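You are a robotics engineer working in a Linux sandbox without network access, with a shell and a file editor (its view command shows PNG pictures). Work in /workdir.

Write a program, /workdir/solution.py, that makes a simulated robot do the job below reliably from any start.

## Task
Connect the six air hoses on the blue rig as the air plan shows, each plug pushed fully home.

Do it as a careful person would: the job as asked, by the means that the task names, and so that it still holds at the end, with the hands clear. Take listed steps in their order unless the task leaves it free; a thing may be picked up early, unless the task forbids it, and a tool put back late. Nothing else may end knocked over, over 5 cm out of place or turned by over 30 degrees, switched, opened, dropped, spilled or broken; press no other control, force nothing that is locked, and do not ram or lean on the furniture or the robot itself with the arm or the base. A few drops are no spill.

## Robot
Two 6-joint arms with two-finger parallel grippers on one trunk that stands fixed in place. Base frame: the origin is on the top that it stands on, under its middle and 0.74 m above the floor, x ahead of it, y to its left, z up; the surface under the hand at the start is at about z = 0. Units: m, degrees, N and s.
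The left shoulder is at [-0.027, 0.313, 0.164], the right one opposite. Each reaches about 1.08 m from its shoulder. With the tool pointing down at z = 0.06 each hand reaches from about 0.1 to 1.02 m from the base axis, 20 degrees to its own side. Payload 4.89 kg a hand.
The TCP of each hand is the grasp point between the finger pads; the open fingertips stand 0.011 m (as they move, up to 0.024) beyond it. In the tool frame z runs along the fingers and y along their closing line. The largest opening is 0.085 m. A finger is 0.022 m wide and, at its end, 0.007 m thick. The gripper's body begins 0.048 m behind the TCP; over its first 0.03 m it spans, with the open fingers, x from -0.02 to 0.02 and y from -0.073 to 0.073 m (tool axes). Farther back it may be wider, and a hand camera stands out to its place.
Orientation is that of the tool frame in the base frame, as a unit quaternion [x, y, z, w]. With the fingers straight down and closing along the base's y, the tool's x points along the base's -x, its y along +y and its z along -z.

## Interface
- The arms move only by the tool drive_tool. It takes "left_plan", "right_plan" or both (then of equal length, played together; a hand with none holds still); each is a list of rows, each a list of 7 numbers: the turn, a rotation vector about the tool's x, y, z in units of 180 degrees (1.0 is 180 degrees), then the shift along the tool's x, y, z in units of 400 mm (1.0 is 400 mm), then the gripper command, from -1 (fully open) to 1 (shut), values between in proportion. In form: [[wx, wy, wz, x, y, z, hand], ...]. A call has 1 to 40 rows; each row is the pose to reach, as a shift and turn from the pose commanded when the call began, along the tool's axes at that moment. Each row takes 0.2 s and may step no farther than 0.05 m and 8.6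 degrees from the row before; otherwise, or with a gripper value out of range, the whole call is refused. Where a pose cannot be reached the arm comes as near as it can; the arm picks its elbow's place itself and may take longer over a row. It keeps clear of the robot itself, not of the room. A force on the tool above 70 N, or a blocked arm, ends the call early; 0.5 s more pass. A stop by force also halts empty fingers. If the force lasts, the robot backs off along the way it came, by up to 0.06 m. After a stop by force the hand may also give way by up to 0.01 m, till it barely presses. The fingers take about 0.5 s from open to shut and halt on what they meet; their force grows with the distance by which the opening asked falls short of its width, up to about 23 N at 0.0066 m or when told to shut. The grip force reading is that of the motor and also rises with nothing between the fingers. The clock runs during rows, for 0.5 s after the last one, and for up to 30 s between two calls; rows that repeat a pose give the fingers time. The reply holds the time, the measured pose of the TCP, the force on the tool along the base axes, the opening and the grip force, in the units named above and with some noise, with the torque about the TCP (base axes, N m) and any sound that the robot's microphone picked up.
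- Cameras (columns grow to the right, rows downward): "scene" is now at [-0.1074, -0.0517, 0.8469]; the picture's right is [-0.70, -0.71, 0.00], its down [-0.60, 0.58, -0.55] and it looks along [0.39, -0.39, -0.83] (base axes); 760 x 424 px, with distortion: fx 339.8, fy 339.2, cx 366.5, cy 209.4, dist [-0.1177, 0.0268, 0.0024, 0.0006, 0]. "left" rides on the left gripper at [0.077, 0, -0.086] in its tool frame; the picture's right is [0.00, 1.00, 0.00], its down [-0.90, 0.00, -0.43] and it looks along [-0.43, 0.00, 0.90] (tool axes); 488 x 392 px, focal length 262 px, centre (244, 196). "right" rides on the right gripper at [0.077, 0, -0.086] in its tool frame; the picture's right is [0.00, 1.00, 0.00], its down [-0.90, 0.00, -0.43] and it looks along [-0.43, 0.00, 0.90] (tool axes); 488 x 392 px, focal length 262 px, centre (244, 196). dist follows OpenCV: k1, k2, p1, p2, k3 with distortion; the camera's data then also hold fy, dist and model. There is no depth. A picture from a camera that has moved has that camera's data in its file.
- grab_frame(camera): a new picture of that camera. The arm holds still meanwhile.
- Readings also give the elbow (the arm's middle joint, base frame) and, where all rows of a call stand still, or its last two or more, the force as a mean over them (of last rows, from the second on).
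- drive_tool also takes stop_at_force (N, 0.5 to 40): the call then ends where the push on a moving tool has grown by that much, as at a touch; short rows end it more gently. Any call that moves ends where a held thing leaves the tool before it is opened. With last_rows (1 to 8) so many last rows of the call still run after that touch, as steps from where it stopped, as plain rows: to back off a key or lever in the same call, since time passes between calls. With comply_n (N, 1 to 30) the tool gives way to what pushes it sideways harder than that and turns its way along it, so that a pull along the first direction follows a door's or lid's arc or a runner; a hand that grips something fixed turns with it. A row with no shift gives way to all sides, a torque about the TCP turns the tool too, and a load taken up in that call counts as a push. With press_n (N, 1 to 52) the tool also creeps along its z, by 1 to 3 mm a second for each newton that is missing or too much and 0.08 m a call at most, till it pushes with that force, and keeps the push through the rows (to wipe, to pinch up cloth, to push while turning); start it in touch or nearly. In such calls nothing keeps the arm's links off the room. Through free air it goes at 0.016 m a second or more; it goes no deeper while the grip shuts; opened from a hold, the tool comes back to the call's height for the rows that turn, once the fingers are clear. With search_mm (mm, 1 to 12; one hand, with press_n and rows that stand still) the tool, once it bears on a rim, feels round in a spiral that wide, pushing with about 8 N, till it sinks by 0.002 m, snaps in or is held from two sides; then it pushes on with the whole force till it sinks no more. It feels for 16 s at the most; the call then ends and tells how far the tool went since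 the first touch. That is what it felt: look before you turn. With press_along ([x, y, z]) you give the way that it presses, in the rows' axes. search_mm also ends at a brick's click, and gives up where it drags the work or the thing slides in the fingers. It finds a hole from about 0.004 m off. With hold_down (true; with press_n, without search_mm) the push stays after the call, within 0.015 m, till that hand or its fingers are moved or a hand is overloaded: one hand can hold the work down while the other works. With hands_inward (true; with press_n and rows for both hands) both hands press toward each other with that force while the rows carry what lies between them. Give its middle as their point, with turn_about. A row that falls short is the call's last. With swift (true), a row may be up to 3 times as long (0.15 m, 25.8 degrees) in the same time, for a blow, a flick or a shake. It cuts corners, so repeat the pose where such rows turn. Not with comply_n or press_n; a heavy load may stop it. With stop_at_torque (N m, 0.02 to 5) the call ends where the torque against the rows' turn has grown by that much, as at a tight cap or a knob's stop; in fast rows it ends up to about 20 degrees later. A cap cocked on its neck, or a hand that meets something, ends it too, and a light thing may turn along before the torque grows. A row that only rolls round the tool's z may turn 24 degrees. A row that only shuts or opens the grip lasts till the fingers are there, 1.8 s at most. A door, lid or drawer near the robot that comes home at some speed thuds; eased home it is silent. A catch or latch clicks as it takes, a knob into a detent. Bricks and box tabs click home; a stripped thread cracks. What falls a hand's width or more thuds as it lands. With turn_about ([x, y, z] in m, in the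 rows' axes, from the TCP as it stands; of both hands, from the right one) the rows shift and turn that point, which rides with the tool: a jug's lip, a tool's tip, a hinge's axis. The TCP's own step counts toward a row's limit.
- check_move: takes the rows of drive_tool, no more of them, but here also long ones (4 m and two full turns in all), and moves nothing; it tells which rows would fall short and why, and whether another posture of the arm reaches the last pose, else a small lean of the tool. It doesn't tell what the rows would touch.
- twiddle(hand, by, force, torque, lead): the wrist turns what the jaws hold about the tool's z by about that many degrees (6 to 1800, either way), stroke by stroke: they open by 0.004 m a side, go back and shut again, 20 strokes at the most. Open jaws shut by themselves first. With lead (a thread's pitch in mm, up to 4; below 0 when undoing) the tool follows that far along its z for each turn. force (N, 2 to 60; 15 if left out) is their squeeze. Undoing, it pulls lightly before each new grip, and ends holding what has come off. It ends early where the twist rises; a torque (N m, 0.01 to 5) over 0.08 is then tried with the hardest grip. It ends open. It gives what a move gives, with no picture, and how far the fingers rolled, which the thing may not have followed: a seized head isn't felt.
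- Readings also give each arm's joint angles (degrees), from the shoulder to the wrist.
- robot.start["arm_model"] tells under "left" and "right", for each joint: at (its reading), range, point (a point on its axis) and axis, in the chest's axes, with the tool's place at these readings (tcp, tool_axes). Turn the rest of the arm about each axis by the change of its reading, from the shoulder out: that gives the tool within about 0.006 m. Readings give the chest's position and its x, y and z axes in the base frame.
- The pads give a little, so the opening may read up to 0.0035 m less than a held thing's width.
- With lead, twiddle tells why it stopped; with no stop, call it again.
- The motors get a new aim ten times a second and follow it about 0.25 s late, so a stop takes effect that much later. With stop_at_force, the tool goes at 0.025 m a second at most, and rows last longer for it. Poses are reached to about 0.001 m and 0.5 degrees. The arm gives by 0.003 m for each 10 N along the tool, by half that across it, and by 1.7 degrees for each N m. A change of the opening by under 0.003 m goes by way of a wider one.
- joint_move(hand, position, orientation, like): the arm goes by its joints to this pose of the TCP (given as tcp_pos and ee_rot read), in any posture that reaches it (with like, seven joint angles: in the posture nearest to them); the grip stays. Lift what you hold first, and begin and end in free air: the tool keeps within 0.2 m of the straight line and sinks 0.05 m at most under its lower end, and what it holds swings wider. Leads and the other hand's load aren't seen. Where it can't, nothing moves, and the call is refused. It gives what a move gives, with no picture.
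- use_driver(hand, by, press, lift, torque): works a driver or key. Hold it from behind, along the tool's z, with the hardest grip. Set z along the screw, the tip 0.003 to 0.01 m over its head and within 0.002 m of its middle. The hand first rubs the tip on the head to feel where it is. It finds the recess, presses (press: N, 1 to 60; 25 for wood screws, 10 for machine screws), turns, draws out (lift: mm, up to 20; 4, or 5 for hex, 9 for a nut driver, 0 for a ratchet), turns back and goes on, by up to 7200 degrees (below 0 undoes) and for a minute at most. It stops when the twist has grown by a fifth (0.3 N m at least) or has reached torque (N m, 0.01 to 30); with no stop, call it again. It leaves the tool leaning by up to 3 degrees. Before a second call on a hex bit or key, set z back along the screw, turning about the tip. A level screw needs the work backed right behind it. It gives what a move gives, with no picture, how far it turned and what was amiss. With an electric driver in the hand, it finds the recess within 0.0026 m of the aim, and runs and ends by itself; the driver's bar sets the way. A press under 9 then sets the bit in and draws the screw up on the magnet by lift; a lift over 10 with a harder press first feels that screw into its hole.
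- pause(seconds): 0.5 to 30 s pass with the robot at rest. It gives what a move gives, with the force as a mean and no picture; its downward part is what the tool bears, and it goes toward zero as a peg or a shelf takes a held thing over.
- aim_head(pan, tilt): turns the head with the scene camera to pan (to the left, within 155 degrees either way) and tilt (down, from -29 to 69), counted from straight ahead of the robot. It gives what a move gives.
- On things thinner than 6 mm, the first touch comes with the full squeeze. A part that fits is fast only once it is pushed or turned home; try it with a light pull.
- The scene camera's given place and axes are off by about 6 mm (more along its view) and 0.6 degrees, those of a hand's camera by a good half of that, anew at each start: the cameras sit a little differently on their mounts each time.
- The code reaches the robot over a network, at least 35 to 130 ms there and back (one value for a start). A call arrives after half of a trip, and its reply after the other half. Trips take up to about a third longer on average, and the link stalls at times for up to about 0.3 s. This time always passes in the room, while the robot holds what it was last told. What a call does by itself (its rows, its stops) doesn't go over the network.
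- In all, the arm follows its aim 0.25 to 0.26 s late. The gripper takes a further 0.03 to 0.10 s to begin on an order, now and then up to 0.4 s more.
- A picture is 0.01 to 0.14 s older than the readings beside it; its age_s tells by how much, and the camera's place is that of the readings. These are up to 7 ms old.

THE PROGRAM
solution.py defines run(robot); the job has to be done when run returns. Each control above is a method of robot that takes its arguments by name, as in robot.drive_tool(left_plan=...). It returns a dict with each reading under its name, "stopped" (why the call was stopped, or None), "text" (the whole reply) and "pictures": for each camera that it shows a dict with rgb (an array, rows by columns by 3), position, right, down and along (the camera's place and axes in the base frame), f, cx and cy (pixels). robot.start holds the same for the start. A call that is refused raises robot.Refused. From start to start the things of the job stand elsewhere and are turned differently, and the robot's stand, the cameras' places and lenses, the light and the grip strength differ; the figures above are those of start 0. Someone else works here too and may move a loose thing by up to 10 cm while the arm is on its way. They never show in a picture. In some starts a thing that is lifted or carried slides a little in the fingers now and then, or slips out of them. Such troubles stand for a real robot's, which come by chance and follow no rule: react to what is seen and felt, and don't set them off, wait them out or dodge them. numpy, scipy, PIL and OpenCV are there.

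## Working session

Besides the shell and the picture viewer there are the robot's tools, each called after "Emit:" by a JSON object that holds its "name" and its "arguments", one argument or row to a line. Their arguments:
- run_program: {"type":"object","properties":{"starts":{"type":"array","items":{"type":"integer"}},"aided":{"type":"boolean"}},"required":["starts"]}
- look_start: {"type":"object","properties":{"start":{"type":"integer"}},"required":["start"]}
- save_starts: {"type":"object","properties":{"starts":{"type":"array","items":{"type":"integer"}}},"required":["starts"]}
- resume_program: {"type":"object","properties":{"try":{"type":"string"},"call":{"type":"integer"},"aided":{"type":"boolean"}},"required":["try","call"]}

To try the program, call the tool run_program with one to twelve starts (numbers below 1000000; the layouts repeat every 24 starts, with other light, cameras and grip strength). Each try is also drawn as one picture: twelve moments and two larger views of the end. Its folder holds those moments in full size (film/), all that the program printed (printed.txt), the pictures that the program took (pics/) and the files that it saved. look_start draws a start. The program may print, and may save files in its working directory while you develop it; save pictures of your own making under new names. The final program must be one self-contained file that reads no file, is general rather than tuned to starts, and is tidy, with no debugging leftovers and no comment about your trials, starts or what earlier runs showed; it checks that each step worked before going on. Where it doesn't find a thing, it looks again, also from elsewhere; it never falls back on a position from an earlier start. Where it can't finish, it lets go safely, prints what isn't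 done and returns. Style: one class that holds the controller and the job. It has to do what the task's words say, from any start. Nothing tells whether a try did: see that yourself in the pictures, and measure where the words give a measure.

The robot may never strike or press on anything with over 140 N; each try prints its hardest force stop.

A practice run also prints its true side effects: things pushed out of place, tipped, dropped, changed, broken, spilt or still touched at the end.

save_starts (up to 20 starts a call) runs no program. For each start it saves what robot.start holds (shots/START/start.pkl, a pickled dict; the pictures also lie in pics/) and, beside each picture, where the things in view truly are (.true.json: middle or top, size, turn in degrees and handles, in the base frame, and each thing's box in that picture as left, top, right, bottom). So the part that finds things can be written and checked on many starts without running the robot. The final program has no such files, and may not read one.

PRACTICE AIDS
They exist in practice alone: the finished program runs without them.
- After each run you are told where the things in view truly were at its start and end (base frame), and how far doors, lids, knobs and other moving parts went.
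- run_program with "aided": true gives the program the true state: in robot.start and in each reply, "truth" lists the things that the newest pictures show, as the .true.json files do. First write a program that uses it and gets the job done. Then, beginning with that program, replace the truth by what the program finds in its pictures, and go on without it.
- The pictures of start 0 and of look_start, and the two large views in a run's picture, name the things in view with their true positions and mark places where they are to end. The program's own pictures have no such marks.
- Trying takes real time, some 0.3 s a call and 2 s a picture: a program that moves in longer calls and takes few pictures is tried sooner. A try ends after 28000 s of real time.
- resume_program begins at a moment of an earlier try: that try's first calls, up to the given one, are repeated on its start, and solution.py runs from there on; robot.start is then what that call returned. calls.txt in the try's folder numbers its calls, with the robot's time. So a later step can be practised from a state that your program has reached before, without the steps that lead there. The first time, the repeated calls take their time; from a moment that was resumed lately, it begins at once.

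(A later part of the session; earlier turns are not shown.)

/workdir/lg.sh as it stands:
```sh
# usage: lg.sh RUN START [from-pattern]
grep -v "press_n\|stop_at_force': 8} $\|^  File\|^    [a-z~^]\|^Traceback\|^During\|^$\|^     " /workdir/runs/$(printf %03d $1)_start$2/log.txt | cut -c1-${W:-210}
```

```bash
cd /workdir; cat src/e_job.py
```

```text
    # ------------------------------------------------------------------ finding the hoses

    def use(self, hand, gap):
        """Gives this hand the room to work."""
        if self.working != hand:
            self.park(HANDS[hand == "left"])
            self.working = hand
        self.gap[hand] = gap

    def survey(self, side):
        """Pictures that cover the table on one side of the rig."""
        x, y = np.mgrid[-0.36:0.18:0.03, -0.015:0.53:0.03]
        spots = self.rig + np.stack([x, side * y, 0 * x + SLEEVE[2]], -1).reshape(-1, 3)
        spots = spots[np.min([self.off_rig(spots * LEVEL), self.off_card(spots), off_spheres(spots, self.feet())], 0) > 0.01]
        near, seen, tried = distances(spots, spots) < 0.16, np.zeros(len(spots)), np.zeros(len(spots))
        views = []
        for _ in range(5):
            need = np.interp(seen, (0, 1, 1.6), (1, 0.25, 0)) * 0.5 ** tried
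            patch = near[np.argmax(near @ need)]
            if need[patch].sum() < 6:
                break
            targets = spots[patch & (need >= np.median(need[patch]))]
            reach = {hand: np.linalg.norm(self.body(hand)[0, :2] - targets.mean(0)[:2]) for hand in self.rig_fit}
            for hand in sorted(reach, key=lambda hand: abs(reach[hand] - 0.4) + 0.15 * (hand != self.working)):
                self.use(hand, FULL_GAP)
                view = self.look_at(hand, targets, (0.38, 0.46), (55, 70, 88), lambda back, _: -2 * back[:, 2], 0.05)
                if view is not None:
                    views.append(view)
                    seen += visible(view, spots) * ramp(np.linalg.norm(spots - view.pos, axis=1), 0.7, 0.55)
                    break
            tried += patch
        return views

    def views_round(self, hand, targets, ranges, elevations, count):
        """Pictures of a wide place from several sides."""
        self.use(hand, FULL_GAP)
        views = []

        def cost(back, _):
            return sum(2 * ramp(back @ unit(view.pos - targets.mean(0)), 0.7, 1) for view in views) - back[:, 2]

        for _ in range(count):
            view = self.look_at(hand, targets, ranges, elevations, cost, 0.04)
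            views += [view] * (view is not None)
        return views

    def find_hose(self, colour, views, centre, size):
        """Finds a hose that lies loose, with its plugs and its line, and says whether it did."""
        plugs = self.find_plugs(colour, views, centre * LEVEL + SLEEVE[2] * UP, (*size, 0), True)
        if not plugs or plugs[0].score < 0.6:
            raised = self.find_plugs(colour, views, centre * LEVEL + 0.055 * UP, (*np.minimum(size, 0.22), 0.045), False)
            plugs = raised if raised and raised[0].score > max([0.5] + [plug.score for plug in plugs]) else plugs
        if not plugs or plugs[0].score < 0.4:
            self.lying.pop(colour, None)
            return False
        plugs = plugs[:1] + [plug for plug in plugs[1:] if np.linalg.norm(plug.middle - plugs[0].middle) < 0.25][:1]
        line = self.trace(plugs[0], plugs[1] if plugs[1:] and plugs[1].score > 0.5 else None, views)
        ways = unit(np.gradient(line, axis=0))
        seen = self.hose_evidence(colour, views, line, ways)
        sure = np.minimum(maximum_filter1d(seen, 3, origin=1), maximum_filter1d(seen, 3, origin=-1)) > 0.45
        sure &= distances(line, np.array([plug.shoulder + CONE[0] * plug.along for plug in plugs])).min(-1) > 0.009
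        outline = [point + way * shift for point, way in zip(line[sure], ways[sure]) for shift in (-0.003, 0, 0.003)]
        outline = np.array(outline + [plug.shoulder + t * plug.along for plug in plugs if plug.score > 0.5 or plug is plugs[0]
                                      for t in np.r_[-0.021:-0.002:0.003, 0.004:0.03:0.003]])
        self.lying[colour] = SimpleNamespace(plugs=plugs, line=line, ways=ways, seen=minimum_filter1d(seen, 3),
                                             outline=outline, under=[])
        return True

    def note_crossings(self, colour, views):
        """Records which hoses hide a bit of this one, in the pictures that look at that bit from most nearly above."""
        hose = self.lying[colour]
        weights = np.array([visible(view, hose.outline) * unit(view.pos - hose.outline)[:, 2] ** 8 for view in views])

        def share(name):
            like = [sample(self.tint(view, name), project(view, hose.outline)) for view in views]
            return (weights * like).sum(0) / (weights.sum(0) + 0.02)

        hose.under = [name for name, other in self.lying.items() if name != colour and np.any(
            (share(name) - share(colour) > 0.7) & (distances(hose.outline, other.outline).min(-1) < 0.025))]

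    def find_hoses(self):
        """Surveys the table and the rig and finds all hoses that still lie there."""
        first, second = (1, -1) if self.working == "left" else (-1, 1)
        self.overview = self.survey(first) + self.survey(second)
        self.overview += self.views_round(self.working, np.array([self.port(name) for name in PORTS]), (0.36, 0.44), (60, 85), 2)
        for colour in PLAN:
            if colour not in self.seated.values():
                self.find_hose(colour, self.overview, self.rig + (-0.04, 0.04, 0), (0.36, 0.57))
        for colour in self.lying:
            self.note_crossings(colour, self.overview)

    def close_views(self, hand, targets, preferred, elevations, views, count=2):
        """Adds pictures of a place, each from well apart of the others, till there are so many."""
        def cost(back, _):
            return preferred(back) + sum(3 * ramp(np.abs(back @ unit(view.pos - targets.mean(0))), 0.65, 0.95)
                                         for view in views)

        for _ in range(count - len(views)):
            view = self.look_at(hand, targets, (0.2, 0.25, 0.32), elevations, cost, room=0.02)
            views = views + [view] * (view is not None)
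        if not views:
            raise Failed("no place to look from")
        return views

    def sight_lying(self, colour):
        """Picks the hand for a hose on the table and takes a close look with it."""
        if colour not in self.lying:
            self.find_hoses()
        if colour not in self.lying:
            raise Failed("the %s hose was not found" % colour)
        hose, option = self.lying[colour], self.choose(self.rig_fit, colour, self.overview)
        hand, aim = (option.hand, option.plug) if option else (self.working, hose.plugs[0])
        targets = np.vstack([aim.middle] + [plug.middle for plug in hose.plugs] + [hose.outline[::len(hose.outline) // 3]])
        self.use(hand, FULL_GAP)
        views = self.close_views(hand, targets, lambda back: 1.5 * np.abs(back @ aim.along) - back[:, 2], (45, 60, 75, 88), [])
        if not self.find_hose(colour, views, hose.plugs[0].middle, (0.15, 0.15)):
            raise Failed("the %s hose is not where it was" % colour)
        self.note_crossings(colour, views)
        return hand, views

    def pinned(self, plug, views):
        """Whether two pictures from well apart both show the plug."""
        backs = np.reshape([unit(view.pos - plug.middle) for view in views
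                            if self.plug_scores(plug.colour, [view], plug.shoulder, plug.along) > 0.55], (-1, 3))
        return np.abs(backs @ backs.T).min(initial=1) < 0.9

    def sight_loose(self, colour):
        """Picks the hand for the free end of a hose whose other plug is home and takes a close look with it."""
        guess, (port,) = self.loose[colour], [name for name in PLAN[colour] if name not in self.seated]
        base = self.hoses[colour][0] + CONE[0] * UP
        options = self.ranked([option for hand in self.rig_fit for option in self.fittings(hand, guess, port)], [])
        hand = options[0].hand if options else self.working
        views = [self.look(hand)] if hand == self.working else []
        self.use(hand, GRASP_GAP)

        def sideways(back):
            beside = ramp(np.abs(back @ unit((guess.middle - base) * LEVEL)), 0.55, 0.9)
            return 2 * beside + 1.5 * np.abs(back @ guess.along) ** 2

        for count in (2, 3, 4):
            targets = guess.shoulder + np.outer([0, -0.015, -0.03], guess.along)
            views = self.close_views(hand, targets, sideways, (20, 32, 45, 60, 80), views, count)
            plugs = self.find_plugs(colour, views, guess.middle, (0.04, 0.04, 0.04), False, 4)
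            for plug in plugs:
                if self.pinned(plug, views):
                    self.note_loose(plug)
                    return hand, views
            if plugs and plugs[0].score > 0.45:
                guess = plugs[0]
            elif count > 2:
                break
        self.mistaken.append(guess.middle)
        self.search_loose(colour, hand, base, views)
        raise Failed("the free %s plug was not where it was expected" % colour)

    def search_loose(self, colour, hand, base, close):
        """Looks for the free plug of a half connected hose everywhere within the hose's reach."""
        ring = base * LEVEL + 0.14 * heading(np.arange(0, 360, 30)) + 0.02 * UP
        views = self.views_round(hand, ring, (0.4, 0.46), (50, 65, 85), 3)
        centre = base * LEVEL + 0.07 * UP
        plugs = self.find_plugs(colour, close + views, centre, (0.1, 0.1, 0.063), False, 5)
        plugs += self.find_plugs(colour, views, centre, (0.31, 0.31, 0.063), False, 6) if views else []
        plugs += self.find_plugs(colour, views, centre - 0.063 * UP, (0.31, 0.31, 0), True, 4) if views else []
        if plugs:
            self.note_loose(max(plugs, key=lambda plug: plug.score - 0.25 * sum(
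                np.linalg.norm(plug.middle - place) < 0.02 for place in self.mistaken)))

    def note_loose(self, plug):
        """Records where the free plug of a half connected hose is."""
        base = self.port(next(name for name in PLAN[plug.colour] if name in self.seated))
        self.loose[plug.colour] = plug
        self.hoses[plug.colour] = hose_curve(base, plug.shoulder, unit(UP - plug.along))

    # ------------------------------------------------------------------ handling a plug

    def sight_again(self, option, views):
        """The pose of what is to be gripped, from one more picture taken just before it."""
        plug, view = option.plug, self.look(option.hand)
        if option.first and option.width == HOSE_WIDTH:
            shifts = np.arange(-0.008, 0.0081, 0.001)[:, None] * option.frame[:, 1]
            points = plug.middle + shifts[:, None] + np.outer([-0.008, 0, 0.008], plug.along)
            scores = self.hose_evidence(plug.colour, [view], points, plug.along).mean(-1)
            shoulder, along, score = plug.shoulder + shifts[scores.argmax()], plug.along, scores.max()
        else:
            prior = self.lying_prior(plug.middle[2] < 0.01)
            shoulder, along = self.fit_plug(plug.colour, views + [view], plug.shoulder, plug.along, prior)
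            score = self.plug_scores(plug.colour, [view], shoulder, along)
            shoulder, along = laid_flat(shoulder, along, 0.0015)
        if score < 0.25:
            raise Failed("the %s hose is no longer there" % plug.colour)
        return shoulder, along

    def take(self, option, views):
        """Goes in to grip, and records how the thing sits in the fingers."""
        hand, rot = option.hand, option.frame @ option.axes
        self.use(hand, GRASP_GAP)
        self.go(hand, inverse(hand, option.plug.shoulder + option.frame @ option.at - LEAD_IN * rot[:, 2], rot), room=0.02)
        shoulder, along = self.sight_again(option, views)
        axes = frame(along, option.frame[:, 0])
        goal, rot = shoulder + axes @ option.at, axes @ option.axes
        self.line(hand, goal - 0.03 * rot[:, 2], rot, hold=0)
        if not self.line(hand, goal, step=0.005, hold=2, stop_at_force=8):
            self.line(hand, self.aim[hand][0] - 0.001 * rot[:, 2])
        p, rot = self.pose(hand)
        if np.linalg.norm(p - goal) < (0.015 if option.first and not option.port else 0.004):
            self.line(hand, gap=0.0, hold=1)
        if not self.holds(option):
            raise Failed("the %s hose was missed" % option.plug.colour)
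        flat = [1, 0, 1]
        option.at, option.axes = (p - shoulder) @ axes * flat, frame(rot[:, 2] @ axes * flat, rot[:, 0] @ axes * flat)

    def grips(self, hand):
        return self.gap[hand] == 0 and self.state[hand + "_finger_gap"] > 0.002

    def holds(self, option):
        """Whether the fingers have what they were meant to take; any grip does for a hose that is only moved."""
        excess = self.state[option.hand + "_finger_gap"] - option.width
        return self.grips(option.hand) and (-0.0035 < excess < 0.0015 or option.first and not option.port)

    def carry(self, option, poses, speed):
        if not self.follow(option.hand, *poses, speed) or not self.holds(option):
            raise Failed("the %s hose was %s on the way" % (option.plug.colour, "held up" if self.holds(option) else "lost"))

    def let_go(self, hand):
        """Opens the fingers a little and draws them back along themselves."""
        self.line(hand, gap=GRASP_GAP - 0.002, hold=1)
        p, rot = self.aim[hand] = self.pose(hand)
        way = p - np.arange(0.005, LEAD_IN + 0.001, 0.01)[:, None] * rot[:, 2]
        free = self.clearance(hand, inverse(hand, way, rot[None])) > -0.004
        self.line(hand, way[max(np.argmin(np.append(free, False)) - 1, 0)], step=0.02, hold=0)

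    def stand_second(self, option):
        """Lowers the held plug so that the tip of the hanging one comes to rest on the block beside the port.

        One picture leaves the hanging plug's distance open; the next shows where it has stopped.
        """
        hand, colour, home = option.hand, option.plug.colour, self.port(option.port, option.hand)
        held, azimuth = option.arrival[-1, :3], option.arrival[-1, 3]
        turn, out, drop, tilt = np.reshape(np.meshgrid(np.r_[-136:-70:5, 76:137:5], np.arange(0.016, 0.075, 0.002),
                                                       np.arange(0.005, 0.085, 0.002), (0.15, 0.25, 0.4)), (4, -1))
        side = heading(np.degrees(azimuth) + turn)
        alongs = -unit(UP + tilt[:, None] * side)
        tips = out[:, None] * side - drop[:, None] * UP + STEM[1] * alongs
        likely = -(((np.abs(turn) - 102) / 14) ** 2 + ((drop - 1.1 * out) / 0.012) ** 2 + ((out - 0.042) / 0.025) ** 2) / 2
        likely -= np.sign(turn) * option.twin_side
        best = None
        for _ in range(4):
            places = held + tips + np.maximum(self.ground(held + tips) - held[2] - tips[:, 2], 0)[:, None] * UP
            likely += 25 * self.plug_scores(colour, [self.look(hand)], places - STEM[1] * alongs, alongs)
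            keep = np.argsort(-likely)[:4000]
            keep = keep[np.sign(turn[keep]) == np.sign(turn[keep[0]])]
            turn, alongs, tips, likely = turn[keep], alongs[keep], tips[keep], likely[keep] - likely.max()
            tip = np.average(tips, 0, np.exp(likely))
            option.stand = (held + tip - home) * LEVEL
            if best is not None and self.stand_cost(colour, option.port, option.stand) < best + 0.35:
                return
            stand = self.stand_for(colour, option.port, tip[None] * LEVEL)[1][0]
            best, above = self.stand_cost(colour, option.port, stand), home + stand - tip
            top, low = max(held[2], above[2] + 0.015), max(above[2] - 0.025, home[2] + 0.036)
            states = np.array([(*place, azimuth, 0) for place in ((*held[:2], top), (*above[:2], top), (*above[:2], low))])
            if self.clearance(hand, inverse(hand, *self.tool_at(option, states))).min() < -0.003:
                return
            self.carry(option, self.tool_at(option, states), 0.15)
            held = states[-1, :3]

    def push_home(self, option):
        """Feels the held plug into its port and presses it till it snaps in."""
        hand, home, azimuth = option.hand, self.port(option.port, option.hand), option.arrival[-1, 3]
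        for shift in (0, 0.006, -0.006, 0.012, -0.012):
            above = home + (STEM[1] + 0.005) * UP + shift * heading(np.degrees(azimuth))
            self.carry(option, self.tool_at(option, np.r_[above, azimuth, 0][None]), 0.15)
            self.line(hand, hold=0, press_n=18, search_mm=6, press_along=(self.aim[hand][1].T @ -UP).tolist())
            height = (self.pose(hand)[0] - self.tool_at(option, np.r_[home, azimuth, 0])[0])[2]
            if "snap" not in str(self.state.get("heard")) and height < 0.02:
                self.line(hand, self.aim[hand][0] - (max(height, 0) + 0.008) * UP, step=0.002, stop_at_force=18)
            if "snap" in str(self.state.get("heard")):
                return
            self.line(hand, self.aim[hand][0] + (STEM[1] + 0.006 - height) * UP, step=0.005)
        raise Failed("the %s plug did not go in" % option.plug.colour)

    def put_back(self, option):
        """Carries what the hand holds back along the way it came."""
        points, rots = forward(option.hand, option.path)
        p, rot = self.pose(option.hand)
        k = np.argmin(np.linalg.norm(points - p, axis=1) + 0.1 * Rotation.from_matrix(rot.T @ rots).magnitude())
        near = min(np.argmax(points[:, 2] > points[0, 2] + 0.025), k)
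        if self.follow(option.hand, points[near:k + 1][::-1], rots[near:k + 1][::-1], 0.5):
            self.line(option.hand, points[0] - 0.006 * UP, step=0.005, stop_at_force=4)

    # ------------------------------------------------------------------ the job

    def work_on(self, colour):
        """One step with a hose: fits a plug, or brings the hose to where one can be fitted."""
        hand, views = (self.sight_loose if colour in self.loose else self.sight_lying)(colour)
        if colour != self.next_hose():
            return
        option = self.choose([hand], colour, views)
        if option is None:
            raise Failed("no way to take the %s hose" % colour)
        try:
            self.take(option, views)
            poses = zip(forward(hand, option.path), self.tool_at(option, option.arrival))
            self.carry(option, [np.vstack(part) for part in poses], 0.6)
            if option.port and option.first:
                self.stand_second(option)
            if option.port:
                self.push_home(option)
        except Failed:
            self.missed.append((option.plug.middle, option.frame[:, 0]))
            if self.grips(hand) and np.linalg.norm(self.pose(hand)[0] - option.plug.middle) > 0.025:
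                self.put_back(option)
            raise
        finally:
            self.let_go(hand)
        self.note(option)

    def note(self, option):
        """Records what a step has changed."""
        colour = option.plug.colour
        if option.port:
            self.seated[option.port] = colour
            self.lying.pop(colour, None)
        else:
            self.detours[colour] += 1
        if option.port and option.first:
            self.note_loose(self.standing(colour, option.port, option.stand))
        elif option.port:
            del self.loose[colour]
            self.hoses[colour] = hose_curve(*[self.port(name) for name in PLAN[colour]])
        elif option.first:
            self.laid.append(option.place.shoulder)
            self.lying[colour] = SimpleNamespace(plugs=[option.place], line=[], ways=[], seen=[], under=[],
                                                 outline=option.place.shoulder - np.outer([0, 0.08, 0.16], option.place.along))
        else:
            self.note_loose(plug_at(colour, option.arrival[-1, :3], -UP))

    def next_hose(self):
        """The hose to work on: first a half connected one, then one on the rig, and none that another lies over."""
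        def rank(colour):
            hose = self.lying.get(colour)
            covered = hose is not None and any(name in self.lying for name in hose.under)
            on_rig = hose is not None and (self.ground(hose.outline) > PLATE[4]).sum() > 5
            return self.failures[colour] // 4 + covered - 0.5 * on_rig - 2 * (colour in self.loose)

        return min((colour for colour in PLAN if not self.connected(colour) and self.failures[colour] < 12), key=rank, default=None)

    def connected(self, colour):
        return all(name in self.seated for name in PLAN[colour])

    def prepare(self):
        self.find_rig()
        self.choose_parking()
        for hand in HANDS[::-1]:
            self.use(hand, FULL_GAP)
            self.calibrate(hand)
        if not self.rig_fit:
            raise Failed("the ports were not found")
        self.find_hoses()

    def connect_all(self):
        for _ in range(80):
            colour = self.next_hose()
            if colour is None:
                return
            try:
                self.work_on(colour)
            except (Failed, self.robot.Refused) as trouble:
                print("%s; trying again" % trouble)
                self.failures[colour] += 1

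    def inspect(self):
        """Looks the plugs over; one that stands too high or has left its port counts as not connected any more."""
        hand, rises = self.working, np.arange(0.001, 0.032, 0.002)
        views = self.views_round(hand, np.array([self.port(name) for name in PORTS]), (0.3, 0.37), (35, 50), 3)
        empty = [name for view in views for name in self.spot_ports(view, 0.003)]
        for name, colour in list(self.seated.items()):
            shoulders = self.port(name, hand) + rises[:, None] * UP
            scores = self.plug_scores(colour, views, shoulders, 0 * shoulders - UP)
            if scores[:2].max() < (0.25 if name in empty else scores.max() - 0.3):
                print("the %s plug is not home in port %s" % (colour, name))
                del self.seated[name]
                self.loose.pop(colour, None)
                self.hoses.pop(colour, None)
                if colour in self.seated.values():
                    self.note_loose(plug_at(colour, shoulders[scores.argmax()], -UP))

    def run(self):
        try:
            self.prepare()
            for _ in range(3):
                self.connect_all()
                self.inspect()
                if self.next_hose() is None:
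                    break
        except (Failed, self.robot.Refused) as trouble:
            print("giving up: %s" % trouble)
        for hand in self.parking:
            try:
                self.park(hand)
            except (Failed, self.robot.Refused) as trouble:
                print("the %s arm is not parked: %s" % (hand, trouble))
        left = [colour for colour in PLAN if not self.connected(colour)]
        print("not connected: " + ", ".join(left) if left else "all six hoses are connected")


def run(robot):
    HoseJob(robot).run()
```

```bash
cd /workdir; cat dev/hook.py dev/r1.py dev/d.py dev/ed.py; cat dev/r3.py
```

```text
# ---- development only
import builtins as _b, time as _time, pickle as _pickle
_LOG = open('log.txt', 'w')
def log(*a): _b.print(*a, file=_LOG, flush=True)
np.set_printoptions(precision=4, suppress=True, linewidth=200)
class Spy:
    def __init__(s, robot):
        s.r, s.start, s.Refused, s.n, s.truth, s.t0 = robot, robot.start, robot.Refused, 0, robot.start.get('truth'), _time.time()
    def __getattr__(s, name):
        f = getattr(s.r, name)
        def call(**k):
            t = _time.time(); r = f(**k); s.n += 1
            if name == 'grab_frame': s.truth = r.get('truth')
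            elif name == 'drive_tool':
                h = 'left' if 'left_plan' in k else 'right'
                odd = [x[:60] for x in (r['stopped'], r.get('heard'), *[q for q in r if 'out of reach' in q]) if x]
                F = r.get(h + '_mean force', r[h + '_contact_force'])
                if odd or np.linalg.norm(F) > 2.5 or len(k) > 1 or VERBOSE:
                    log('   #%d %s rows %d t %.0f F %s gap %s %s %s' % (s.n, h, len(k[h + '_plan']), r['time'], F, r[h + '_finger_gap'], {a: b for a, b in k.items() if a[-5:] != '_plan' and a != 'press_along'} or '', odd or ''))
            return r
        return call
VERBOSE = False
_drive = HoseJob.drive
def drive(s, hand, points, rots, **o):
    ok = _drive(s, hand, points, rots, **o)
    if s.state['stopped'] and ('blocked' in s.state['stopped'] or 'passed' in s.state['stopped']):
        q = inverse(hand, *s.pose(hand)); log('BLOCK', s.state['stopped'][:200], '| q', np.degrees(q).round(1), 'tcp', s.pose(hand)[0], 'aim', points[-1], 'margins', s.margins(hand, q)[:11].round(3), 'other', np.degrees(s.joints(HANDS[hand == 'left'])).round(0))
    short = [k for k in s.state if 'out of reach' in k]
    if short:
        log('SHORT', s.state[short[0]], [l for l in s.state['text'].split('\n') if 'reach' in l], 'joints', s.state[hand + '_joint angles'])
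        p, r = s.pose(hand); k = int(np.argmin(np.linalg.norm(points - p, axis=1))); log(' nearest row', k, 'of', len(points), points[k] - p)
        for i in range(max(k - 1, 0), min(k + 3, len(points))):
            q = inverse(hand, points[i], rots[i]); log('  ', np.degrees(q).round(), s.margins(hand, q)[:11].round(3))
        rows = np.column_stack([Rotation.from_matrix(r.T @ rots[k:]).as_rotvec() / np.pi, (points[k:] - p) @ r / 0.4, np.full(len(points) - k, 1 - 2 * s.gap[hand] / FULL_GAP)])
        log('  check:', s.robot.check_move(**{hand + '_plan': rows.tolist()})['text'][:600])
    return ok
HoseJob.drive = drive

def _wrap(name, fmt):
    f = getattr(HoseJob, name)
    def g(s, *a, **k):
        t = _time.process_time()
        try: r = f(s, *a, **k)
        except Failed as e:
            log(' !', name, 'failed:', e); raise
        log(' ', name, '#%d' % s.robot.n, fmt(s, r, *a), '(%.0f s)' % (_time.process_time() - t)); return r
    setattr(HoseJob, name, g)
def show(o):
    lean = np.degrees(np.arcsin(o.axes[2, 2]))
    t = '%s %s az%.0f lean%.0f f%+.0f c%.2f' % (o.hand[0], o.port or 'MOVE w%.0f to %s' % (o.width * 1000, o.arrival[-1, :3].round(3)), np.degrees(o.arrival[-1, 3]), lean, np.sign(o.axes[2, 0]), o.cost)
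    return t + (' st%.0f' % np.degrees(np.arctan2(o.stand[1], o.stand[0])) if o.first and o.port else '') + ' from%.0f' % (np.degrees(np.arctan2(o.frame[1, 0], o.frame[0, 0])) % 360)
def tru(s, c):
    return [(np.array(t.get('middle', t.get('top'))), t.get('turn')) for t in (s.robot.truth or []) if t['name'] == c + ' hose plug']
def plugs_text(ps): return ' | '.join('%s %s %.2f' % (p.shoulder, p.along.round(2), p.score) for p in ps)
_wrap('find_plugs', lambda s, r, c, *a: '%s: %s' % (c, plugs_text(r)))
_wrap('choose', lambda s, r, h, c, v: '%s %s' % (c, r and show(r)))
_wrap('take', lambda s, r, o, v: 'at %s gap %s' % (o.at, s.state[o.hand + '_finger_gap']))
_wrap('push_home', lambda s, r, o: '%s %s' % (r, [l for l in s.state['text'].split('\n') if 'search' in l or 'touch' in l]))
_wrap('calibrate', lambda s, r, h: '%s %d %s' % (h, len(r), s.rig_fit.get(h)))
_look = HoseJob.look
VIEWS = []
def look(s, c):
    v = _look(s, c); v.truth = s.robot.truth; v.n = s.robot.n; VIEWS.append(slim(v)); return v
HoseJob.look = look
def dump(j):
    vs = VIEWS
    _pickle.dump(dict(views=vs, rig=j.rig, fit=j.rig_fit, mount=j.mount, white=j.white), open('data.pkl', 'wb'))
def dangle(s, hand, colour, port, tag):
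    s.look(hand); home = s.port(port, hand)
    log('   ', tag, 'tcp', s.pose(hand)[0] - home, [(np.array(t['centre']) - home).round(3).tolist() + [t['yaw'], t['tilt']] for t in s.robot.truth or [] if t['name'] == colour + ' hose plug'],
        [(np.array(t['corners']) - home).round(3).tolist() for t in s.robot.truth or [] if t['name'] == colour + ' air hose'])

def true_plugs(s, colour, ref=0):
    return [(np.array(t['centre']) - ref).round(3).tolist() + [t['yaw'], t['tilt']] for t in s.robot.truth or [] if t['name'] == colour + ' hose plug']
_wrap('stand_second', lambda s, r, o: '%s side %d truth %s' % (o.stand, o.twin_side, true_plugs(s, o.plug.colour, s.port(o.port, o.hand))))
_wrap('sight_loose', lambda s, r, c: 'truth %s' % true_plugs(s, c))
_wrap('sight_lying', lambda s, r, c: 'under %s truth %s' % (s.lying[c].under, true_plugs(s, c)))
_inspect = HoseJob.inspect
def inspect(s):
    log('== inspect #%d' % s.robot.n); save_state(s); n = len(VIEWS); seated = dict(s.seated); _inspect(s)
    log('CHECK', [k for k in seated if k not in s.seated], 'views', [v.n for v in VIEWS[n:]])
HoseJob.inspect = inspect
def print(*a): log('PRINT', *a); _b.print(*a)
_work = HoseJob.work_on
def work_on(s, c):
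    log('==', c, '#%d t %.0f real %.0f' % (s.robot.n, s.state['time'], _time.time() - s.robot.t0)); save_state(s)
    try: _work(s, c)
    except Failed as e:
        log(' !! ', e); s.dev_fails = getattr(s, 'dev_fails', 0) + 1
        if s.dev_fails >= MAX_FAILS: raise KeyboardInterrupt
        raise
HoseJob.work_on = work_on
MAX_FAILS = 5
def slim(v): return SimpleNamespace(**{**vars(v), 'maps': {}, 'range': None, 'clear': (v.clear * 255).astype(np.uint8)})
def save_state(s):
    d = {k: v for k, v in vars(s).items() if k not in ('robot', 'state', 'overview')}
    d['overview'] = [v.n for v in s.overview]
    d['state'] = {k: v for k, v in s.state.items() if k != 'pictures'}
    _pickle.dump(d, open('state%04d.pkl' % s.robot.n, 'wb'))


def restore(j, run, start, n):
    f = '/workdir/runs/%03d_start%d/' % (run, start)
    d = _pickle.load(open(f + 'state%04d.pkl' % n, 'rb')); d.pop('state'); d.pop('dev_fails', 0); vars(j).update(d); j.robot.n = n
    want = j.overview; V = {}
    for v in _pickle.load(open(f + 'data.pkl', 'rb'))['views']:
        if v.n <= n: VIEWS.append(SimpleNamespace(**vars(v)))
        if v.n in want:
            j.place(v, j.mount[v.camera]); v.clear = v.clear.astype(np.float32) / 255; h, w = v.clear.shape
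            px = np.stack(np.meshgrid(np.arange(1.5, w, 4), np.arange(1.5, h, 4)), -1)
            v.range = cv2.resize(box_range(v.pos - j.rig, rays(v, px), RIG_BOXES).astype(np.float32), (w, h)); V[v.n] = v
    j.overview = [V[i] for i in j.overview]
def find_resume(robot):
    import glob
    t = robot.start['time']; best = None
    for f in glob.glob('/workdir/runs/*/state*.pkl'):
        if int(f.split('/')[3][:3]) in RESUME_RUNS:
            st = _pickle.load(open(f, 'rb'))['state']
            e = abs(st['time'] - t) + 100 * np.abs(np.r_[st['left_tcp_pos'], st['right_tcp_pos']] - np.r_[robot.start['left_tcp_pos'], robot.start['right_tcp_pos']]).sum()
            if best is None or e < best[0]: best = (e, f)
    a = best[1].split('/'); log('resume', best)
    return int(a[3][:3]), int(a[3].split('start')[1]), int(a[4][5:9])
def run(robot):
    import traceback
    robot = Spy(robot); j = HoseJob(robot)
    try:
        j.run()
    except (Exception, KeyboardInterrupt): log(traceback.format_exc())
    finally: dump(j)
    log('done %.0f s' % (_time.time() - robot.t0), j.seated)
import os; os.environ["OPENBLAS_NUM_THREADS"]="1"
import pickle,sys,time,os,glob
os.chdir('/workdir/tmp'); exec(''.join(open(f).read() for f in sorted(glob.glob('/workdir/src/*.py')))); os.chdir('/workdir')
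np.set_printoptions(precision=4, suppress=True, linewidth=200)
class R: pass
def job(s):
    r=R(); r.start=pickle.load(open(f'shots/{s%24}/start.pkl','rb')); return HoseJob(r)
def fixv(j,v):
    v.clear=v.clear.astype(np.float32)/255; h,w=v.clear.shape; v.maps={}
    px=np.stack(np.meshgrid(np.arange(1.5,w,4),np.arange(1.5,h,4)),-1)
    v.range=cv2.resize(box_range(v.pos-j.rig,rays(v,px),RIG_BOXES).astype(np.float32),(w,h))
def data(s):
    f=sorted(glob.glob(f'runs/01[4-6]_start{s}/data.pkl'))[-1]; d=pickle.load(open(f,'rb')); j=job(s)
    j.rig,j.rig_fit,j.mount=d['rig'],d['fit'],d['mount']
    for v in d['views']: fixv(j,v)
    j.choose_parking()
    for h in HANDS: j.balance(h,[v for v in d['views'] if v.camera==h]); j.aim[h]=forward(h,j.parking[h])
    return j,d['views']
STARTS=[0,2,6,7,8,12,13,14,21]
_D={}
def load(run,s,n=None):
    """job with the state saved at call n (or the last before it), and the views by call number"""
    f=f'runs/{run:03d}_start{s}'
    if f not in _D: _D[f]=pickle.load(open(f+'/data.pkl','rb'))
    d=_D[f]; j=job(s)
    st=sorted(glob.glob(f+'/state*.pkl')); st=[x for x in st if n is None or int(x[-8:-4])<=n][-1]
    vars(j).update(pickle.load(open(st,'rb')))
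    V={}
    for v in d['views']:
        if v.clear.dtype==np.uint8:
            j.place(v,j.mount[v.camera]); fixv(j,v)
        V[v.n]=v
    j.overview=[V[i] for i in (sum(j.overview.values(),[]) if isinstance(j.overview,dict) else j.overview) if i in V]
    return j,V
def truth(v,name): return [t for t in v.truth or [] if t['name']==name]
def crop(v,p,r=50,z=3,marks=()):
    c=project(v,p); M=np.array([[z,0,z*(r-c[0])],[0,z,z*(r-c[1])]]); im=cv2.warpAffine(v.rgb,M,(2*r*z,2*r*z),flags=cv2.INTER_CUBIC)[...,::-1].copy()
    cl=cv2.warpAffine(v.clear,M,(2*r*z,2*r*z)); im[(cl>0.3)&(cl<0.7)]=(0,255,255)
    for m in marks:
        q=(project(v,m)@M[:,:2].T+M[:,2]).reshape(-1,2)
        for a in q: cv2.circle(im,tuple(np.round(a).astype(int).tolist()),2,(255,0,255),-1)
    cv2.putText(im,str(v.n),(5,15),0,0.5,(0,255,255),1); return im
def sheet(ims,cols,out='tmp/m.png'):
    ims=list(ims)
    while len(ims)%cols: ims.append(ims[0]*0)
    cv2.imwrite(out,np.vstack([np.hstack(ims[i:i+cols]) for i in range(0,len(ims),cols)]))
def sub(f,a,b,n=1):
    s=open(f).read(); assert s.count(a)>=1,(f,a); open(f,'w').write(s.replace(a,b) if n==0 else s.replace(a,b,n))
A='/workdir/src/a_head.py'; B='/workdir/src/b_motion.py'; C='/workdir/src/c_plugs.py'; D='/workdir/src/d_plan.py'; E='/workdir/src/e_job.py'
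def run(robot):
    import traceback
    robot = Spy(robot); j = HoseJob(robot)
    try:
        j.prepare()
        cands = sorted((c for c in j.lying if -0.25 < j.lying[c].plugs[0].shoulder[1] < 0.2 and len(j.lying[c].plugs) > 1), key=lambda c: j.lying[c].plugs[0].shoulder[1])
        for c in cands[:2]:
            hand = 'right'; plugs = j.lying[c].plugs; plug = plugs[0]
            side = np.sign(sum(o.middle - plug.middle for o in plugs) @ cross(plug.along, UP))
            j.use(hand, GRASP_GAP)
            at, axes = grip_pose(48, 1, 0.006); fr = frame(plug.along, UP)
            o = SimpleNamespace(hand=hand, plug=plug, frame=fr, at=at, axes=axes, first=True, width=PLUG_WIDTH, port='1')
            if np.isinf(j.grasp_costs(hand, plug.shoulder, fr[None], at, axes)[0]): log('skip', c); continue
            views = j.close_views(hand, np.array([plug.middle]), lambda back: -back[:, 2], (45, 60, 75, 88), [])
            j.take(o, views)
            az = np.arctan2(plug.along[1], plug.along[0]); P = plug.shoulder * LEVEL + 0.36 * UP
            j.follow(hand, *j.tool_at(o, np.r_[P, az, np.pi / 2][None]), 0.6)
            j.gap['left'] = FULL_GAP
            j.look_at('left', np.array([P, P - 0.25 * UP]), (0.4, 0.46), (0, 15), lambda b, _: -3 * b[:, 1], 0.12)
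            def note(tag, R):
                for w in range(3):
                    j.look('left')
                    T = [t for t in robot.truth if t['name'] == c + ' hose plug']; Z = frame(UP, heading(np.degrees(az)))
                    H = [t for t in robot.truth if t['name'] == c + ' air hose']
                    log('HANG', c, 'side', side, tag, 't %.1f' % j.state['time'], [(((np.array(t['centre']) - P) @ Z * 1000).round().tolist(), round(t['yaw'] - np.degrees(az)) % 360, t['tilt']) for t in T if np.linalg.norm(np.array(t['centre']) - P) > 0.008], '#', robot.n)
                    if w == 0: j.state = robot.pause(seconds=2)
                    elif w == 1 and tag != (90, 0): break
            for pitch, roll in ((90, 0), (60, 0), (30, 0), (0, 0), (45, 0), (90, 0), (120, 0), (90, 45), (90, -45), (90, 0)):
                R = plug_frame(az, np.radians(pitch)) @ frame(UP, heading(roll))
                p, rot = P + R @ o.at, R @ o.axes
                if j.clearance(hand, inverse(hand, p, rot)) < -0.01: log('no', pitch, roll); continue
                j.follow(hand, p[None], rot[None], 0.6); note((pitch, roll), R)
            j.park('left')
            j.follow(hand, *j.tool_at(o, np.array([np.r_[P - 0.15 * UP - 0.08 * plug.along, az, np.pi / 2], np.r_[plug.shoulder + 0.003 * UP, az, np.pi / 2]])), 0.6)
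            j.let_go(hand)
    except (Exception, KeyboardInterrupt): log(traceback.format_exc())
    finally: dump(j)
    log('done %.0f s' % (_time.time() - robot.t0), j.seated)
```

View /workdir/start0/pics/000_scene.png

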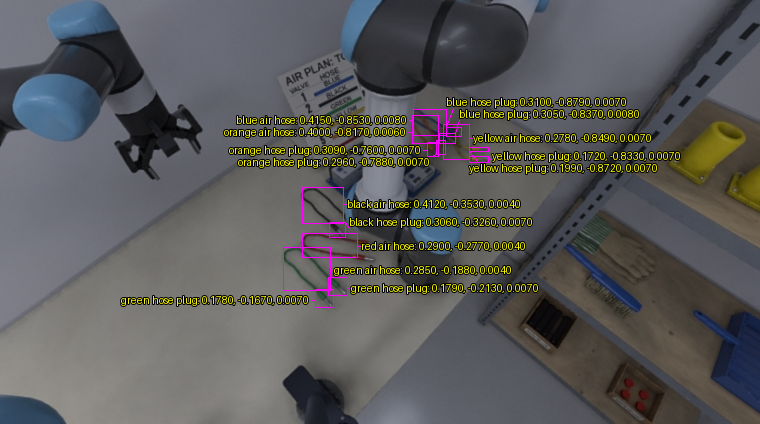

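```bash
cd /workdir; ls runs | tail -12; ls runs/027_start21 | head -30; cat dev/b1.py; sh lg.sh 27 14 | head -120
```

```text
023_start2
023_start21
023_start8
024_start13
025_start8
026_start8
027_start14
027_start2
027_start21
027_start6
028_start14
028_start21
calls.txt
data.pkl
film
film.png
log.txt
pics
printed.txt
solution.py
state0039.pkl
state0052.pkl
state0064.pkl
state0075.pkl
state0086.pkl
state0098.pkl
state0121.pkl
state0137.pkl
state0141.pkl
state0161.pkl
state0194.pkl
state0205.pkl
exec(open('dev/d.py').read())
rigs=pickle.load(open('tmp/rigs.pkl','rb'))
print({k:np.round(v[:2],2).tolist() for k,v in (rigs.items() if isinstance(rigs,dict) else enumerate(rigs))})
AZ=np.radians(np.arange(0,360,10))
def puts(j,hand,port,hoses):
    up=plug_frame(AZ,0.); out=[]
    for lean,face in GRIPS+[(0,-1),(48,-1),(55,-1),(62,-1),(40,1)]:
        at,axes=grip_pose(lean,face,0.008)
        way=at-np.array([LEAD_IN*axes[:,2],0.03*axes[:,2],0.001*UP,0.04*UP,0.08*UP])
        c=j.pose_costs(hand,j.port(port)+way@up.transpose(0,2,1),(up@axes)[:,None],hoses)
        out+=[(x,lean*face,int(np.degrees(a).round())) for x,a in zip(c,AZ)]
    out.sort(); return out
if __name__=='__main__':
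  for s in map(int,sys.argv[1:]):
    j=job(s); j.rig=np.r_[rigs[s][:2],0]; j.choose_parking(); print('start',s,j.rig.round(2))
    for c in PLAN:
        t=''
        for p in PLAN[c]:
            for h in HANDS:
                o=puts(j,h,p,j.arches()); t+=' | %s %-9s %4.1f %3d az%3d n%3d'%(h[0],p,*o[0],sum(x[0]<1 for x in o))
        print('%-6s'%c,t)
        for p in PLAN[c]: j.seated[p]=c
        j.hoses[c]=hose_curve(*[j.port(p) for p in PLAN[c]])
  calibrate #9 right 4 [ 0.3548 -0.4596  0.0001  0.0001 -0.0005  0.0004] (3 s)
  calibrate #18 left 4 [ 0.3542 -0.4604 -0.0005  0.0003  0.0001  0.0025] (3 s)
  find_plugs #39 orange: [ 0.1461 -0.5061  0.007 ] [-0.92  0.39 -0.  ] 0.98 | [ 0.1291 -0.5486  0.007 ] [-0.92  0.38 -0.  ] 0.97 | [ 0.1979 -0.5293  0.007 ] [ 0.91 -0.41  0.  ] 0.34 (4 s)
  find_plugs #39 yellow: [ 0.3284 -0.8519  0.007 ] [-0.83  0.56  0.  ] 0.97 | [ 0.3537 -0.8129  0.007 ] [-0.83  0.56  0.  ] 0.97 | [ 0.5741 -0.4233  0.0099] [ 0.07 -0.99 -0.12] 0.50 (4 s)
  find_plugs #39 red: [ 0.3346 -0.1836  0.007 ] [-0.86  0.51 -0.  ] 0.97 | [ 0.3583 -0.1443  0.007 ] [-0.86  0.52 -0.  ] 0.97 (4 s)
  find_plugs #39 green: [ 0.3209 -0.0299  0.007 ] [-0.95 -0.31 -0.  ] 0.98 | [ 0.3353 -0.0734  0.007 ] [-0.95 -0.31 -0.  ] 0.94 (2 s)
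  find_plugs #39 blue: [ 0.2166 -0.731   0.007 ] [-1.   -0.02 -0.  ] 0.93 | [ 0.2169 -0.7769  0.007 ] [-1.   -0.01 -0.  ] 0.90 (3 s)
  find_plugs #39 black: [ 0.1529 -0.3373  0.0059] [-0.84  0.51 -0.17] 0.96 | [ 0.1785 -0.2979  0.007 ] [-0.82  0.57 -0.  ] 0.81 | [ 0.2275 -0.3304  0.0029] [ 0.81 -0.56 -0.15] 0.39 (4 s)
== orange #39 t 95 real 125
  choose #39 orange r 5 az220 lean48 f+1 c0.17 st120 from67 (5 s)
  find_plugs #43 orange: [ 0.1289 -0.5492  0.007 ] [-0.93  0.38 -0.  ] 0.99 | [ 0.1461 -0.5065  0.007 ] [-0.92  0.39 -0.  ] 0.99 (2 s)
  sight_lying #43 under [] truth [[0.146, -0.507, 0.007, -112.0, 90], [0.129, -0.55, 0.007, -112.0, 90]] (9 s)
  choose #43 orange r 5 az220 lean48 f+1 c0.20 st120 from68 (1 s)
  take #48 at [ 0.0189 -0.     -0.0292] gap 0.014 (0 s)
  stand_second #52 [-0.     0.022 -0.   ] side 1 truth [[-0.008, 0.027, 0.03, -50.0, 18], [0.001, 0.017, 0.036, -51.0, 1]] (2 s)
  push_home #54 None ['the right tool went since the first touch: [-0.0007, -0.0011, -0.0137]'] (0 s)
== orange #56 t 170 real 191
  find_plugs #59 orange: [ 0.4089 -0.4985  0.0973] [ 0.4  -0.25 -0.88] 0.94 (2 s)
  sight_loose #59 truth [[0.408, -0.499, 0.097, -54.0, 30], [0.423, -0.526, 0.071, -50.0, 0]] (3 s)
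  choose #59 orange r BLOW az240 lean30 f-1 c0.11 from238 (1 s)
  take #64 at [ 0.0187 -0.     -0.026 ] gap 0.0136 (1 s)
  push_home #67 None ['the right tool went since the first touch: [-0.0007, 0.0008, -0.0302]'] (0 s)
== yellow #69 t 202 real 218
  choose #69 yellow r MOVE w14 to [0.151 0.051 0.009] az200 lean25 f+1 c0.75 from56 (21 s)
  find_plugs #73 yellow: [ 0.3537 -0.8131  0.007 ] [-0.84  0.55 -0.  ] 0.99 | [ 0.3288 -0.8515  0.007 ] [-0.83  0.55 -0.  ] 0.98 (2 s)
  sight_lying #73 under [] truth [[0.354, -0.814, 0.007, -123.0, 90], [0.329, -0.852, 0.007, -123.0, 90]] (24 s)
  choose #73 yellow r GATE SHUT az280 lean10 f-1 c1.49 st180 from56 (2 s)
  take #78 at [ 0.0187  0.     -0.0182] gap 0.0139 (1 s)
  stand_second #83 [-0.0542  0.0001 -0.    ] side 1 truth [[-0.068, -0.0, -0.007, 8.0, 13], [-0.02, -0.002, 0.037, 10.0, 2]] (2 s)
  push_home #85 None ['the right tool went since the first touch: [-0.0001, -0.0017, -0.0134]'] (0 s)
== yellow #87 t 281 real 298
  find_plugs #90 yellow: [ 0.2344 -0.5342  0.0159] [-0.29 -0.54 -0.79] 0.61 | [ 0.2328 -0.5828  0.0549] [ 0.09  0.14 -0.99] 0.60 | [ 0.2195 -0.552   0.0298] [ 0.09  0.1  -0.99] 0.53 (1 s)
  find_plugs #92 yellow: [ 0.2197 -0.5521  0.0302] [ 0.09  0.12 -0.99] 0.56 (2 s)
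  sight_loose #92 truth [[0.219, -0.552, 0.031, 8.0, 7], [0.265, -0.551, 0.045, 9.0, 1]] (5 s)
  choose #92 yellow r 4 az270 lean40 f-1 c1.73 from247 (1 s)
   #96 right rows 8 t 311 F [-2.48, -3.82, 6.08] gap 0.0258 {'stop_at_force': 8} ['stopped in row 8 (right hand): the force on the tool changed']
  take #98 at [ 0.023  -0.     -0.0292] gap 0.0137 (3 s)
   #100 right rows 7 t 319 F [-1.0, 0.3, 2.4] gap 0.0137  
   #102 right rows 12 t 329 F [-0.2, 1.1, 2.6] gap 0.0137 {'stop_at_force': 18} ['stopped in row 5 (right hand): the force on the tool changed']
   #106 right rows 14 t 340 F [0.7, 1.8, 5.5] gap 0.0137 {'stop_at_force': 18} ['stopped in row 6 (right hand): the force on the tool changed']
 ! push_home failed: the yellow hose was lost on the way
 !!  the yellow hose was lost on the way
PRINT the yellow hose was lost on the way; trying again
== yellow #113 t 353 real 367
  find_plugs #116 yellow: [ 0.2207 -0.5619  0.0305] [-0.12  0.25 -0.96] 0.71 | [ 0.2021 -0.5332  0.0121] [-0.04  0.   -1.  ] 0.42 (2 s)
  sight_loose #116 truth [[0.222, -0.563, 0.03, 1.0, 15], [0.265, -0.551, 0.045, 9.0, 0]] (3 s)
  choose #116 yellow r 4 az130 lean62 f+1 c1.68 from205 (5 s)
  take #121 at [ 0.0125  0.     -0.0293] gap 0.014 (1 s)
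  push_home #124 None ['the right tool went since the first touch: [-0.0005, 0.0006, -0.0286]'] (0 s)
== red #126 t 392 real 405
  choose #126 red r 6 az280 lean30 f-1 c1.39 st-170 from60 (7 s)
  find_plugs #130 red: [ 0.359  -0.1443  0.007 ] [-0.86  0.52  0.  ] 0.99 | [ 0.3352 -0.1834  0.007 ] [-0.86  0.52  0.  ] 0.99 (2 s)
  sight_lying #130 under [] truth [[0.36, -0.145, 0.007, -121.0, 90]] (10 s)
  choose #130 red r 6 az280 lean30 f-1 c1.38 st-170 from59 (2 s)
  take #135 at [ 0.0214 -0.     -0.0255] gap 0.014 (0 s)
  stand_second #140 [-0.058  0.    -0.   ] side 1 truth [] (2 s)
  push_home #142 None ['the right tool went since the first touch: [-0.0001, -0.0005, -0.0137]'] (0 s)
== red #144 t 458 real 468
  find_plugs #147 red: [ 0.3774 -0.5095  0.0628] [ 0.01  0.34 -0.94] 0.66 | [ 0.3588 -0.5459  0.0677] [-0.45 -0.67 -0.59] 0.37 (1 s)
  find_plugs #150 red: [ 0.3774 -0.5128  0.0614] [ 0.01  0.21 -0.98] 0.77 | [ 0.3938 -0.4851  0.0561] [-0.24 -0.34 -0.91] 0.36 (2 s)
  sight_loose #150 truth [] (5 s)
  choose #150 red r GATE OPEN az60 lean48 f+1 c1.21 from102 (0 s)
  take #155 at [ 0.0202 -0.     -0.0303] gap 0.014 (1 s)
  push_home #158 None ['the right tool went since the first touch: [0.0002, 0.0018, -0.0309]'] (0 s)
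== green #160 t 504 real 506
  choose #160 green l 3 az90 lean48 f+1 c0.44 st-170 from288 (11 s)
  find_plugs #165 green: [ 0.3356 -0.074   0.007 ] [-0.95 -0.31  0.  ] 0.98 | [ 0.3211 -0.0305  0.007 ] [-0.95 -0.32  0.  ] 0.97 (1 s)
  sight_lying #165 under [] truth [[0.322, -0.03, 0.007, -72.0, 90], [0.337, -0.073, 0.007, -72.0, 90]] (14 s)
  choose #165 green l 3 az90 lean48 f+1 c0.30 st-170 from289 (2 s)
  take #170 at [ 0.02   -0.     -0.0305] gap 0.0142 (0 s)
  stand_second #175 [-0.0584 -0.0214 -0.    ] side -1 truth [[-0.032, -0.009, 0.039, 179.0, 7], [-0.077, -0.03, -0.006, -175.0, 13]] (2 s)
   #178 left rows 10 t 570 F [-2.9, 5.9, 14.2] gap 0.0142 {'stop_at_force': 18} 
   #179 left rows 7 t 572 F [0.8, 4.0, -5.4] gap 0.0142  
   #185 left rows 13 t 614 F [-1.7, -3.6, 11.0] gap 0.0135 {'stop_at_force': 18} 
   #189 left rows 6 t 639 F [1.5, -7.7, 19.0] gap 0.0135 {'stop_at_force': 18} 
   #193 left rows 6 t 650 F [-3.3, 1.0, 14.4] gap 0.0135 {'stop_at_force': 18} 
 ! push_home failed: the green plug did not go in
   #197 left rows 9 t 666 F [-0.2, 0.4, 3.4] gap 0.0137 {'stop_at_force': 4} ['stopped in row 4 (left hand): the force on the tool changed ']
 !!  the green plug did not go in
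PRINT the green plug did not go in; trying again
== green #199 t 668 real 678
  choose #199 green l KNOCK az20 lean62 f+1 c1.25 st-80 from288 (2 s)
  find_plugs #203 green: [ 0.3146 -0.0738  0.007 ] [-0.92 -0.39  0.  ] 0.98 | [ 0.2944 -0.0212  0.0182] [-0.97 -0.08  0.25] 0.95 (1 s)
  sight_lying #203 under [] truth [[0.296, -0.021, 0.02, -81.0, 107], [0.316, -0.073, 0.007, -67.0, 90]] (5 s)
  choose #203 green l 3 az90 lean48 f+1 c0.33 st-170 from72 (1 s)
  take #208 at [ 0.0198  0.     -0.0322] gap 0.0137 (1 s)
  stand_second #214 [ 0.0063 -0.0185 -0.    ] side -1 truth [[-0.031, 0.003, 0.039, -161.0, 2], [0.004, -0.005, 0.033, -138.0, 18]] (2 s)
  push_home #216 None ['the left tool went since the first touch: [-0.0016, 0.0014, -0.0294]'] (0 s)
== green #218 t 718 real 724
  find_plugs #223 green:  (2 s)
  find_plugs #225 green:  (2 s)
  find_plugs #231 green: [ 0.4623 -0.4432  0.068 ] [ 0.27 -0.21 -0.94] 0.32 (6 s)
  find_plugs #231 green: [ 0.4619 -0.4432  0.0691] [ 0.28 -0.22 -0.93] 0.38 (4 s)
  find_plugs #231 green:  (1 s)
 ! sight_loose failed: the free green plug was not where it was expected
 !!  the free green plug was not where it was expected
PRINT the free green plug was not where it was expected; trying again
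== green #231 t 760 real 765
  find_plugs #234 green:  (1 s)
  find_plugs #236 green: [ 0.463  -0.4451  0.0672] [ 0.3  -0.24 -0.92] 0.56 | [ 0.4664 -0.4485  0.0818] [ 0.18 -0.16 -0.97] 0.32 (2 s)
  find_plugs #239 green: [ 0.4628 -0.4446  0.0665] [ 0.29 -0.23 -0.93] 0.66 (2 s)
  sight_loose #239 truth [[0.423, -0.438, 0.071, -161.0, 0], [0.463, -0.445, 0.067, -134.0, 23]] (8 s)
  choose #239 green r KNOCK az90 lean55 f+1 c0.45 from80 (1 s)
   #243 right rows 8 t 812 F [1.25, 0.76, 3.22] gap 0.026 {'stop_at_force': 8} ['stopped in row 8 (right hand): the force on the tool changed']
  take #245 at [ 0.0142  0.     -0.0334] gap 0.0137 (0 s)
  push_home #248 None ['the right tool went since the first touch: [0.0, 0.0016, -0.019]'] (0 s)
== blue #250 t 832 real 824
  choose #250 blue r LIFT DOWN az70 lean48 f+1 c0.66 st170 from271 (6 s)
  find_plugs #254 blue: [ 0.2169 -0.7315  0.007 ] [-1.   -0.01  0.  ] 0.99 | [ 0.2177 -0.7773  0.007 ] [-1.   -0.01  0.  ] 0.99 (1 s)
  sight_lying #254 under [] truth [[0.217, -0.731, 0.007, -89.0, 90], [0.218, -0.777, 0.007, -89.0, 90]] (10 s)
  choose #254 blue r LIFT DOWN az70 lean48 f+1 c0.64 st170 from271 (2 s)
  take #259 at [ 0.0172 -0.     -0.0295] gap 0.0139 (0 s)
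  stand_second #264 [-0.0532  0.0094 -0.    ] side -1 truth [[-0.02, 0.005, 0.036, 161.0, 3], [0.009, -0.011, 0.035, 158.0, 34]] (1 s)
  push_home #266 None ['the right tool went since the first touch: [-0.0003, 0.0015, -0.0296]'] (0 s)
== blue #268 t 890 real 886
  find_plugs #271 blue:  (2 s)
  find_plugs #274 blue:  (3 s)
  find_plugs #280 blue: [ 0.297  -0.4167  0.0446] [ 0.71  0.41 -0.57] 0.34 (6 s)
  find_plugs #280 blue:  (5 s)
  find_plugs #280 blue:  (1 s)
```

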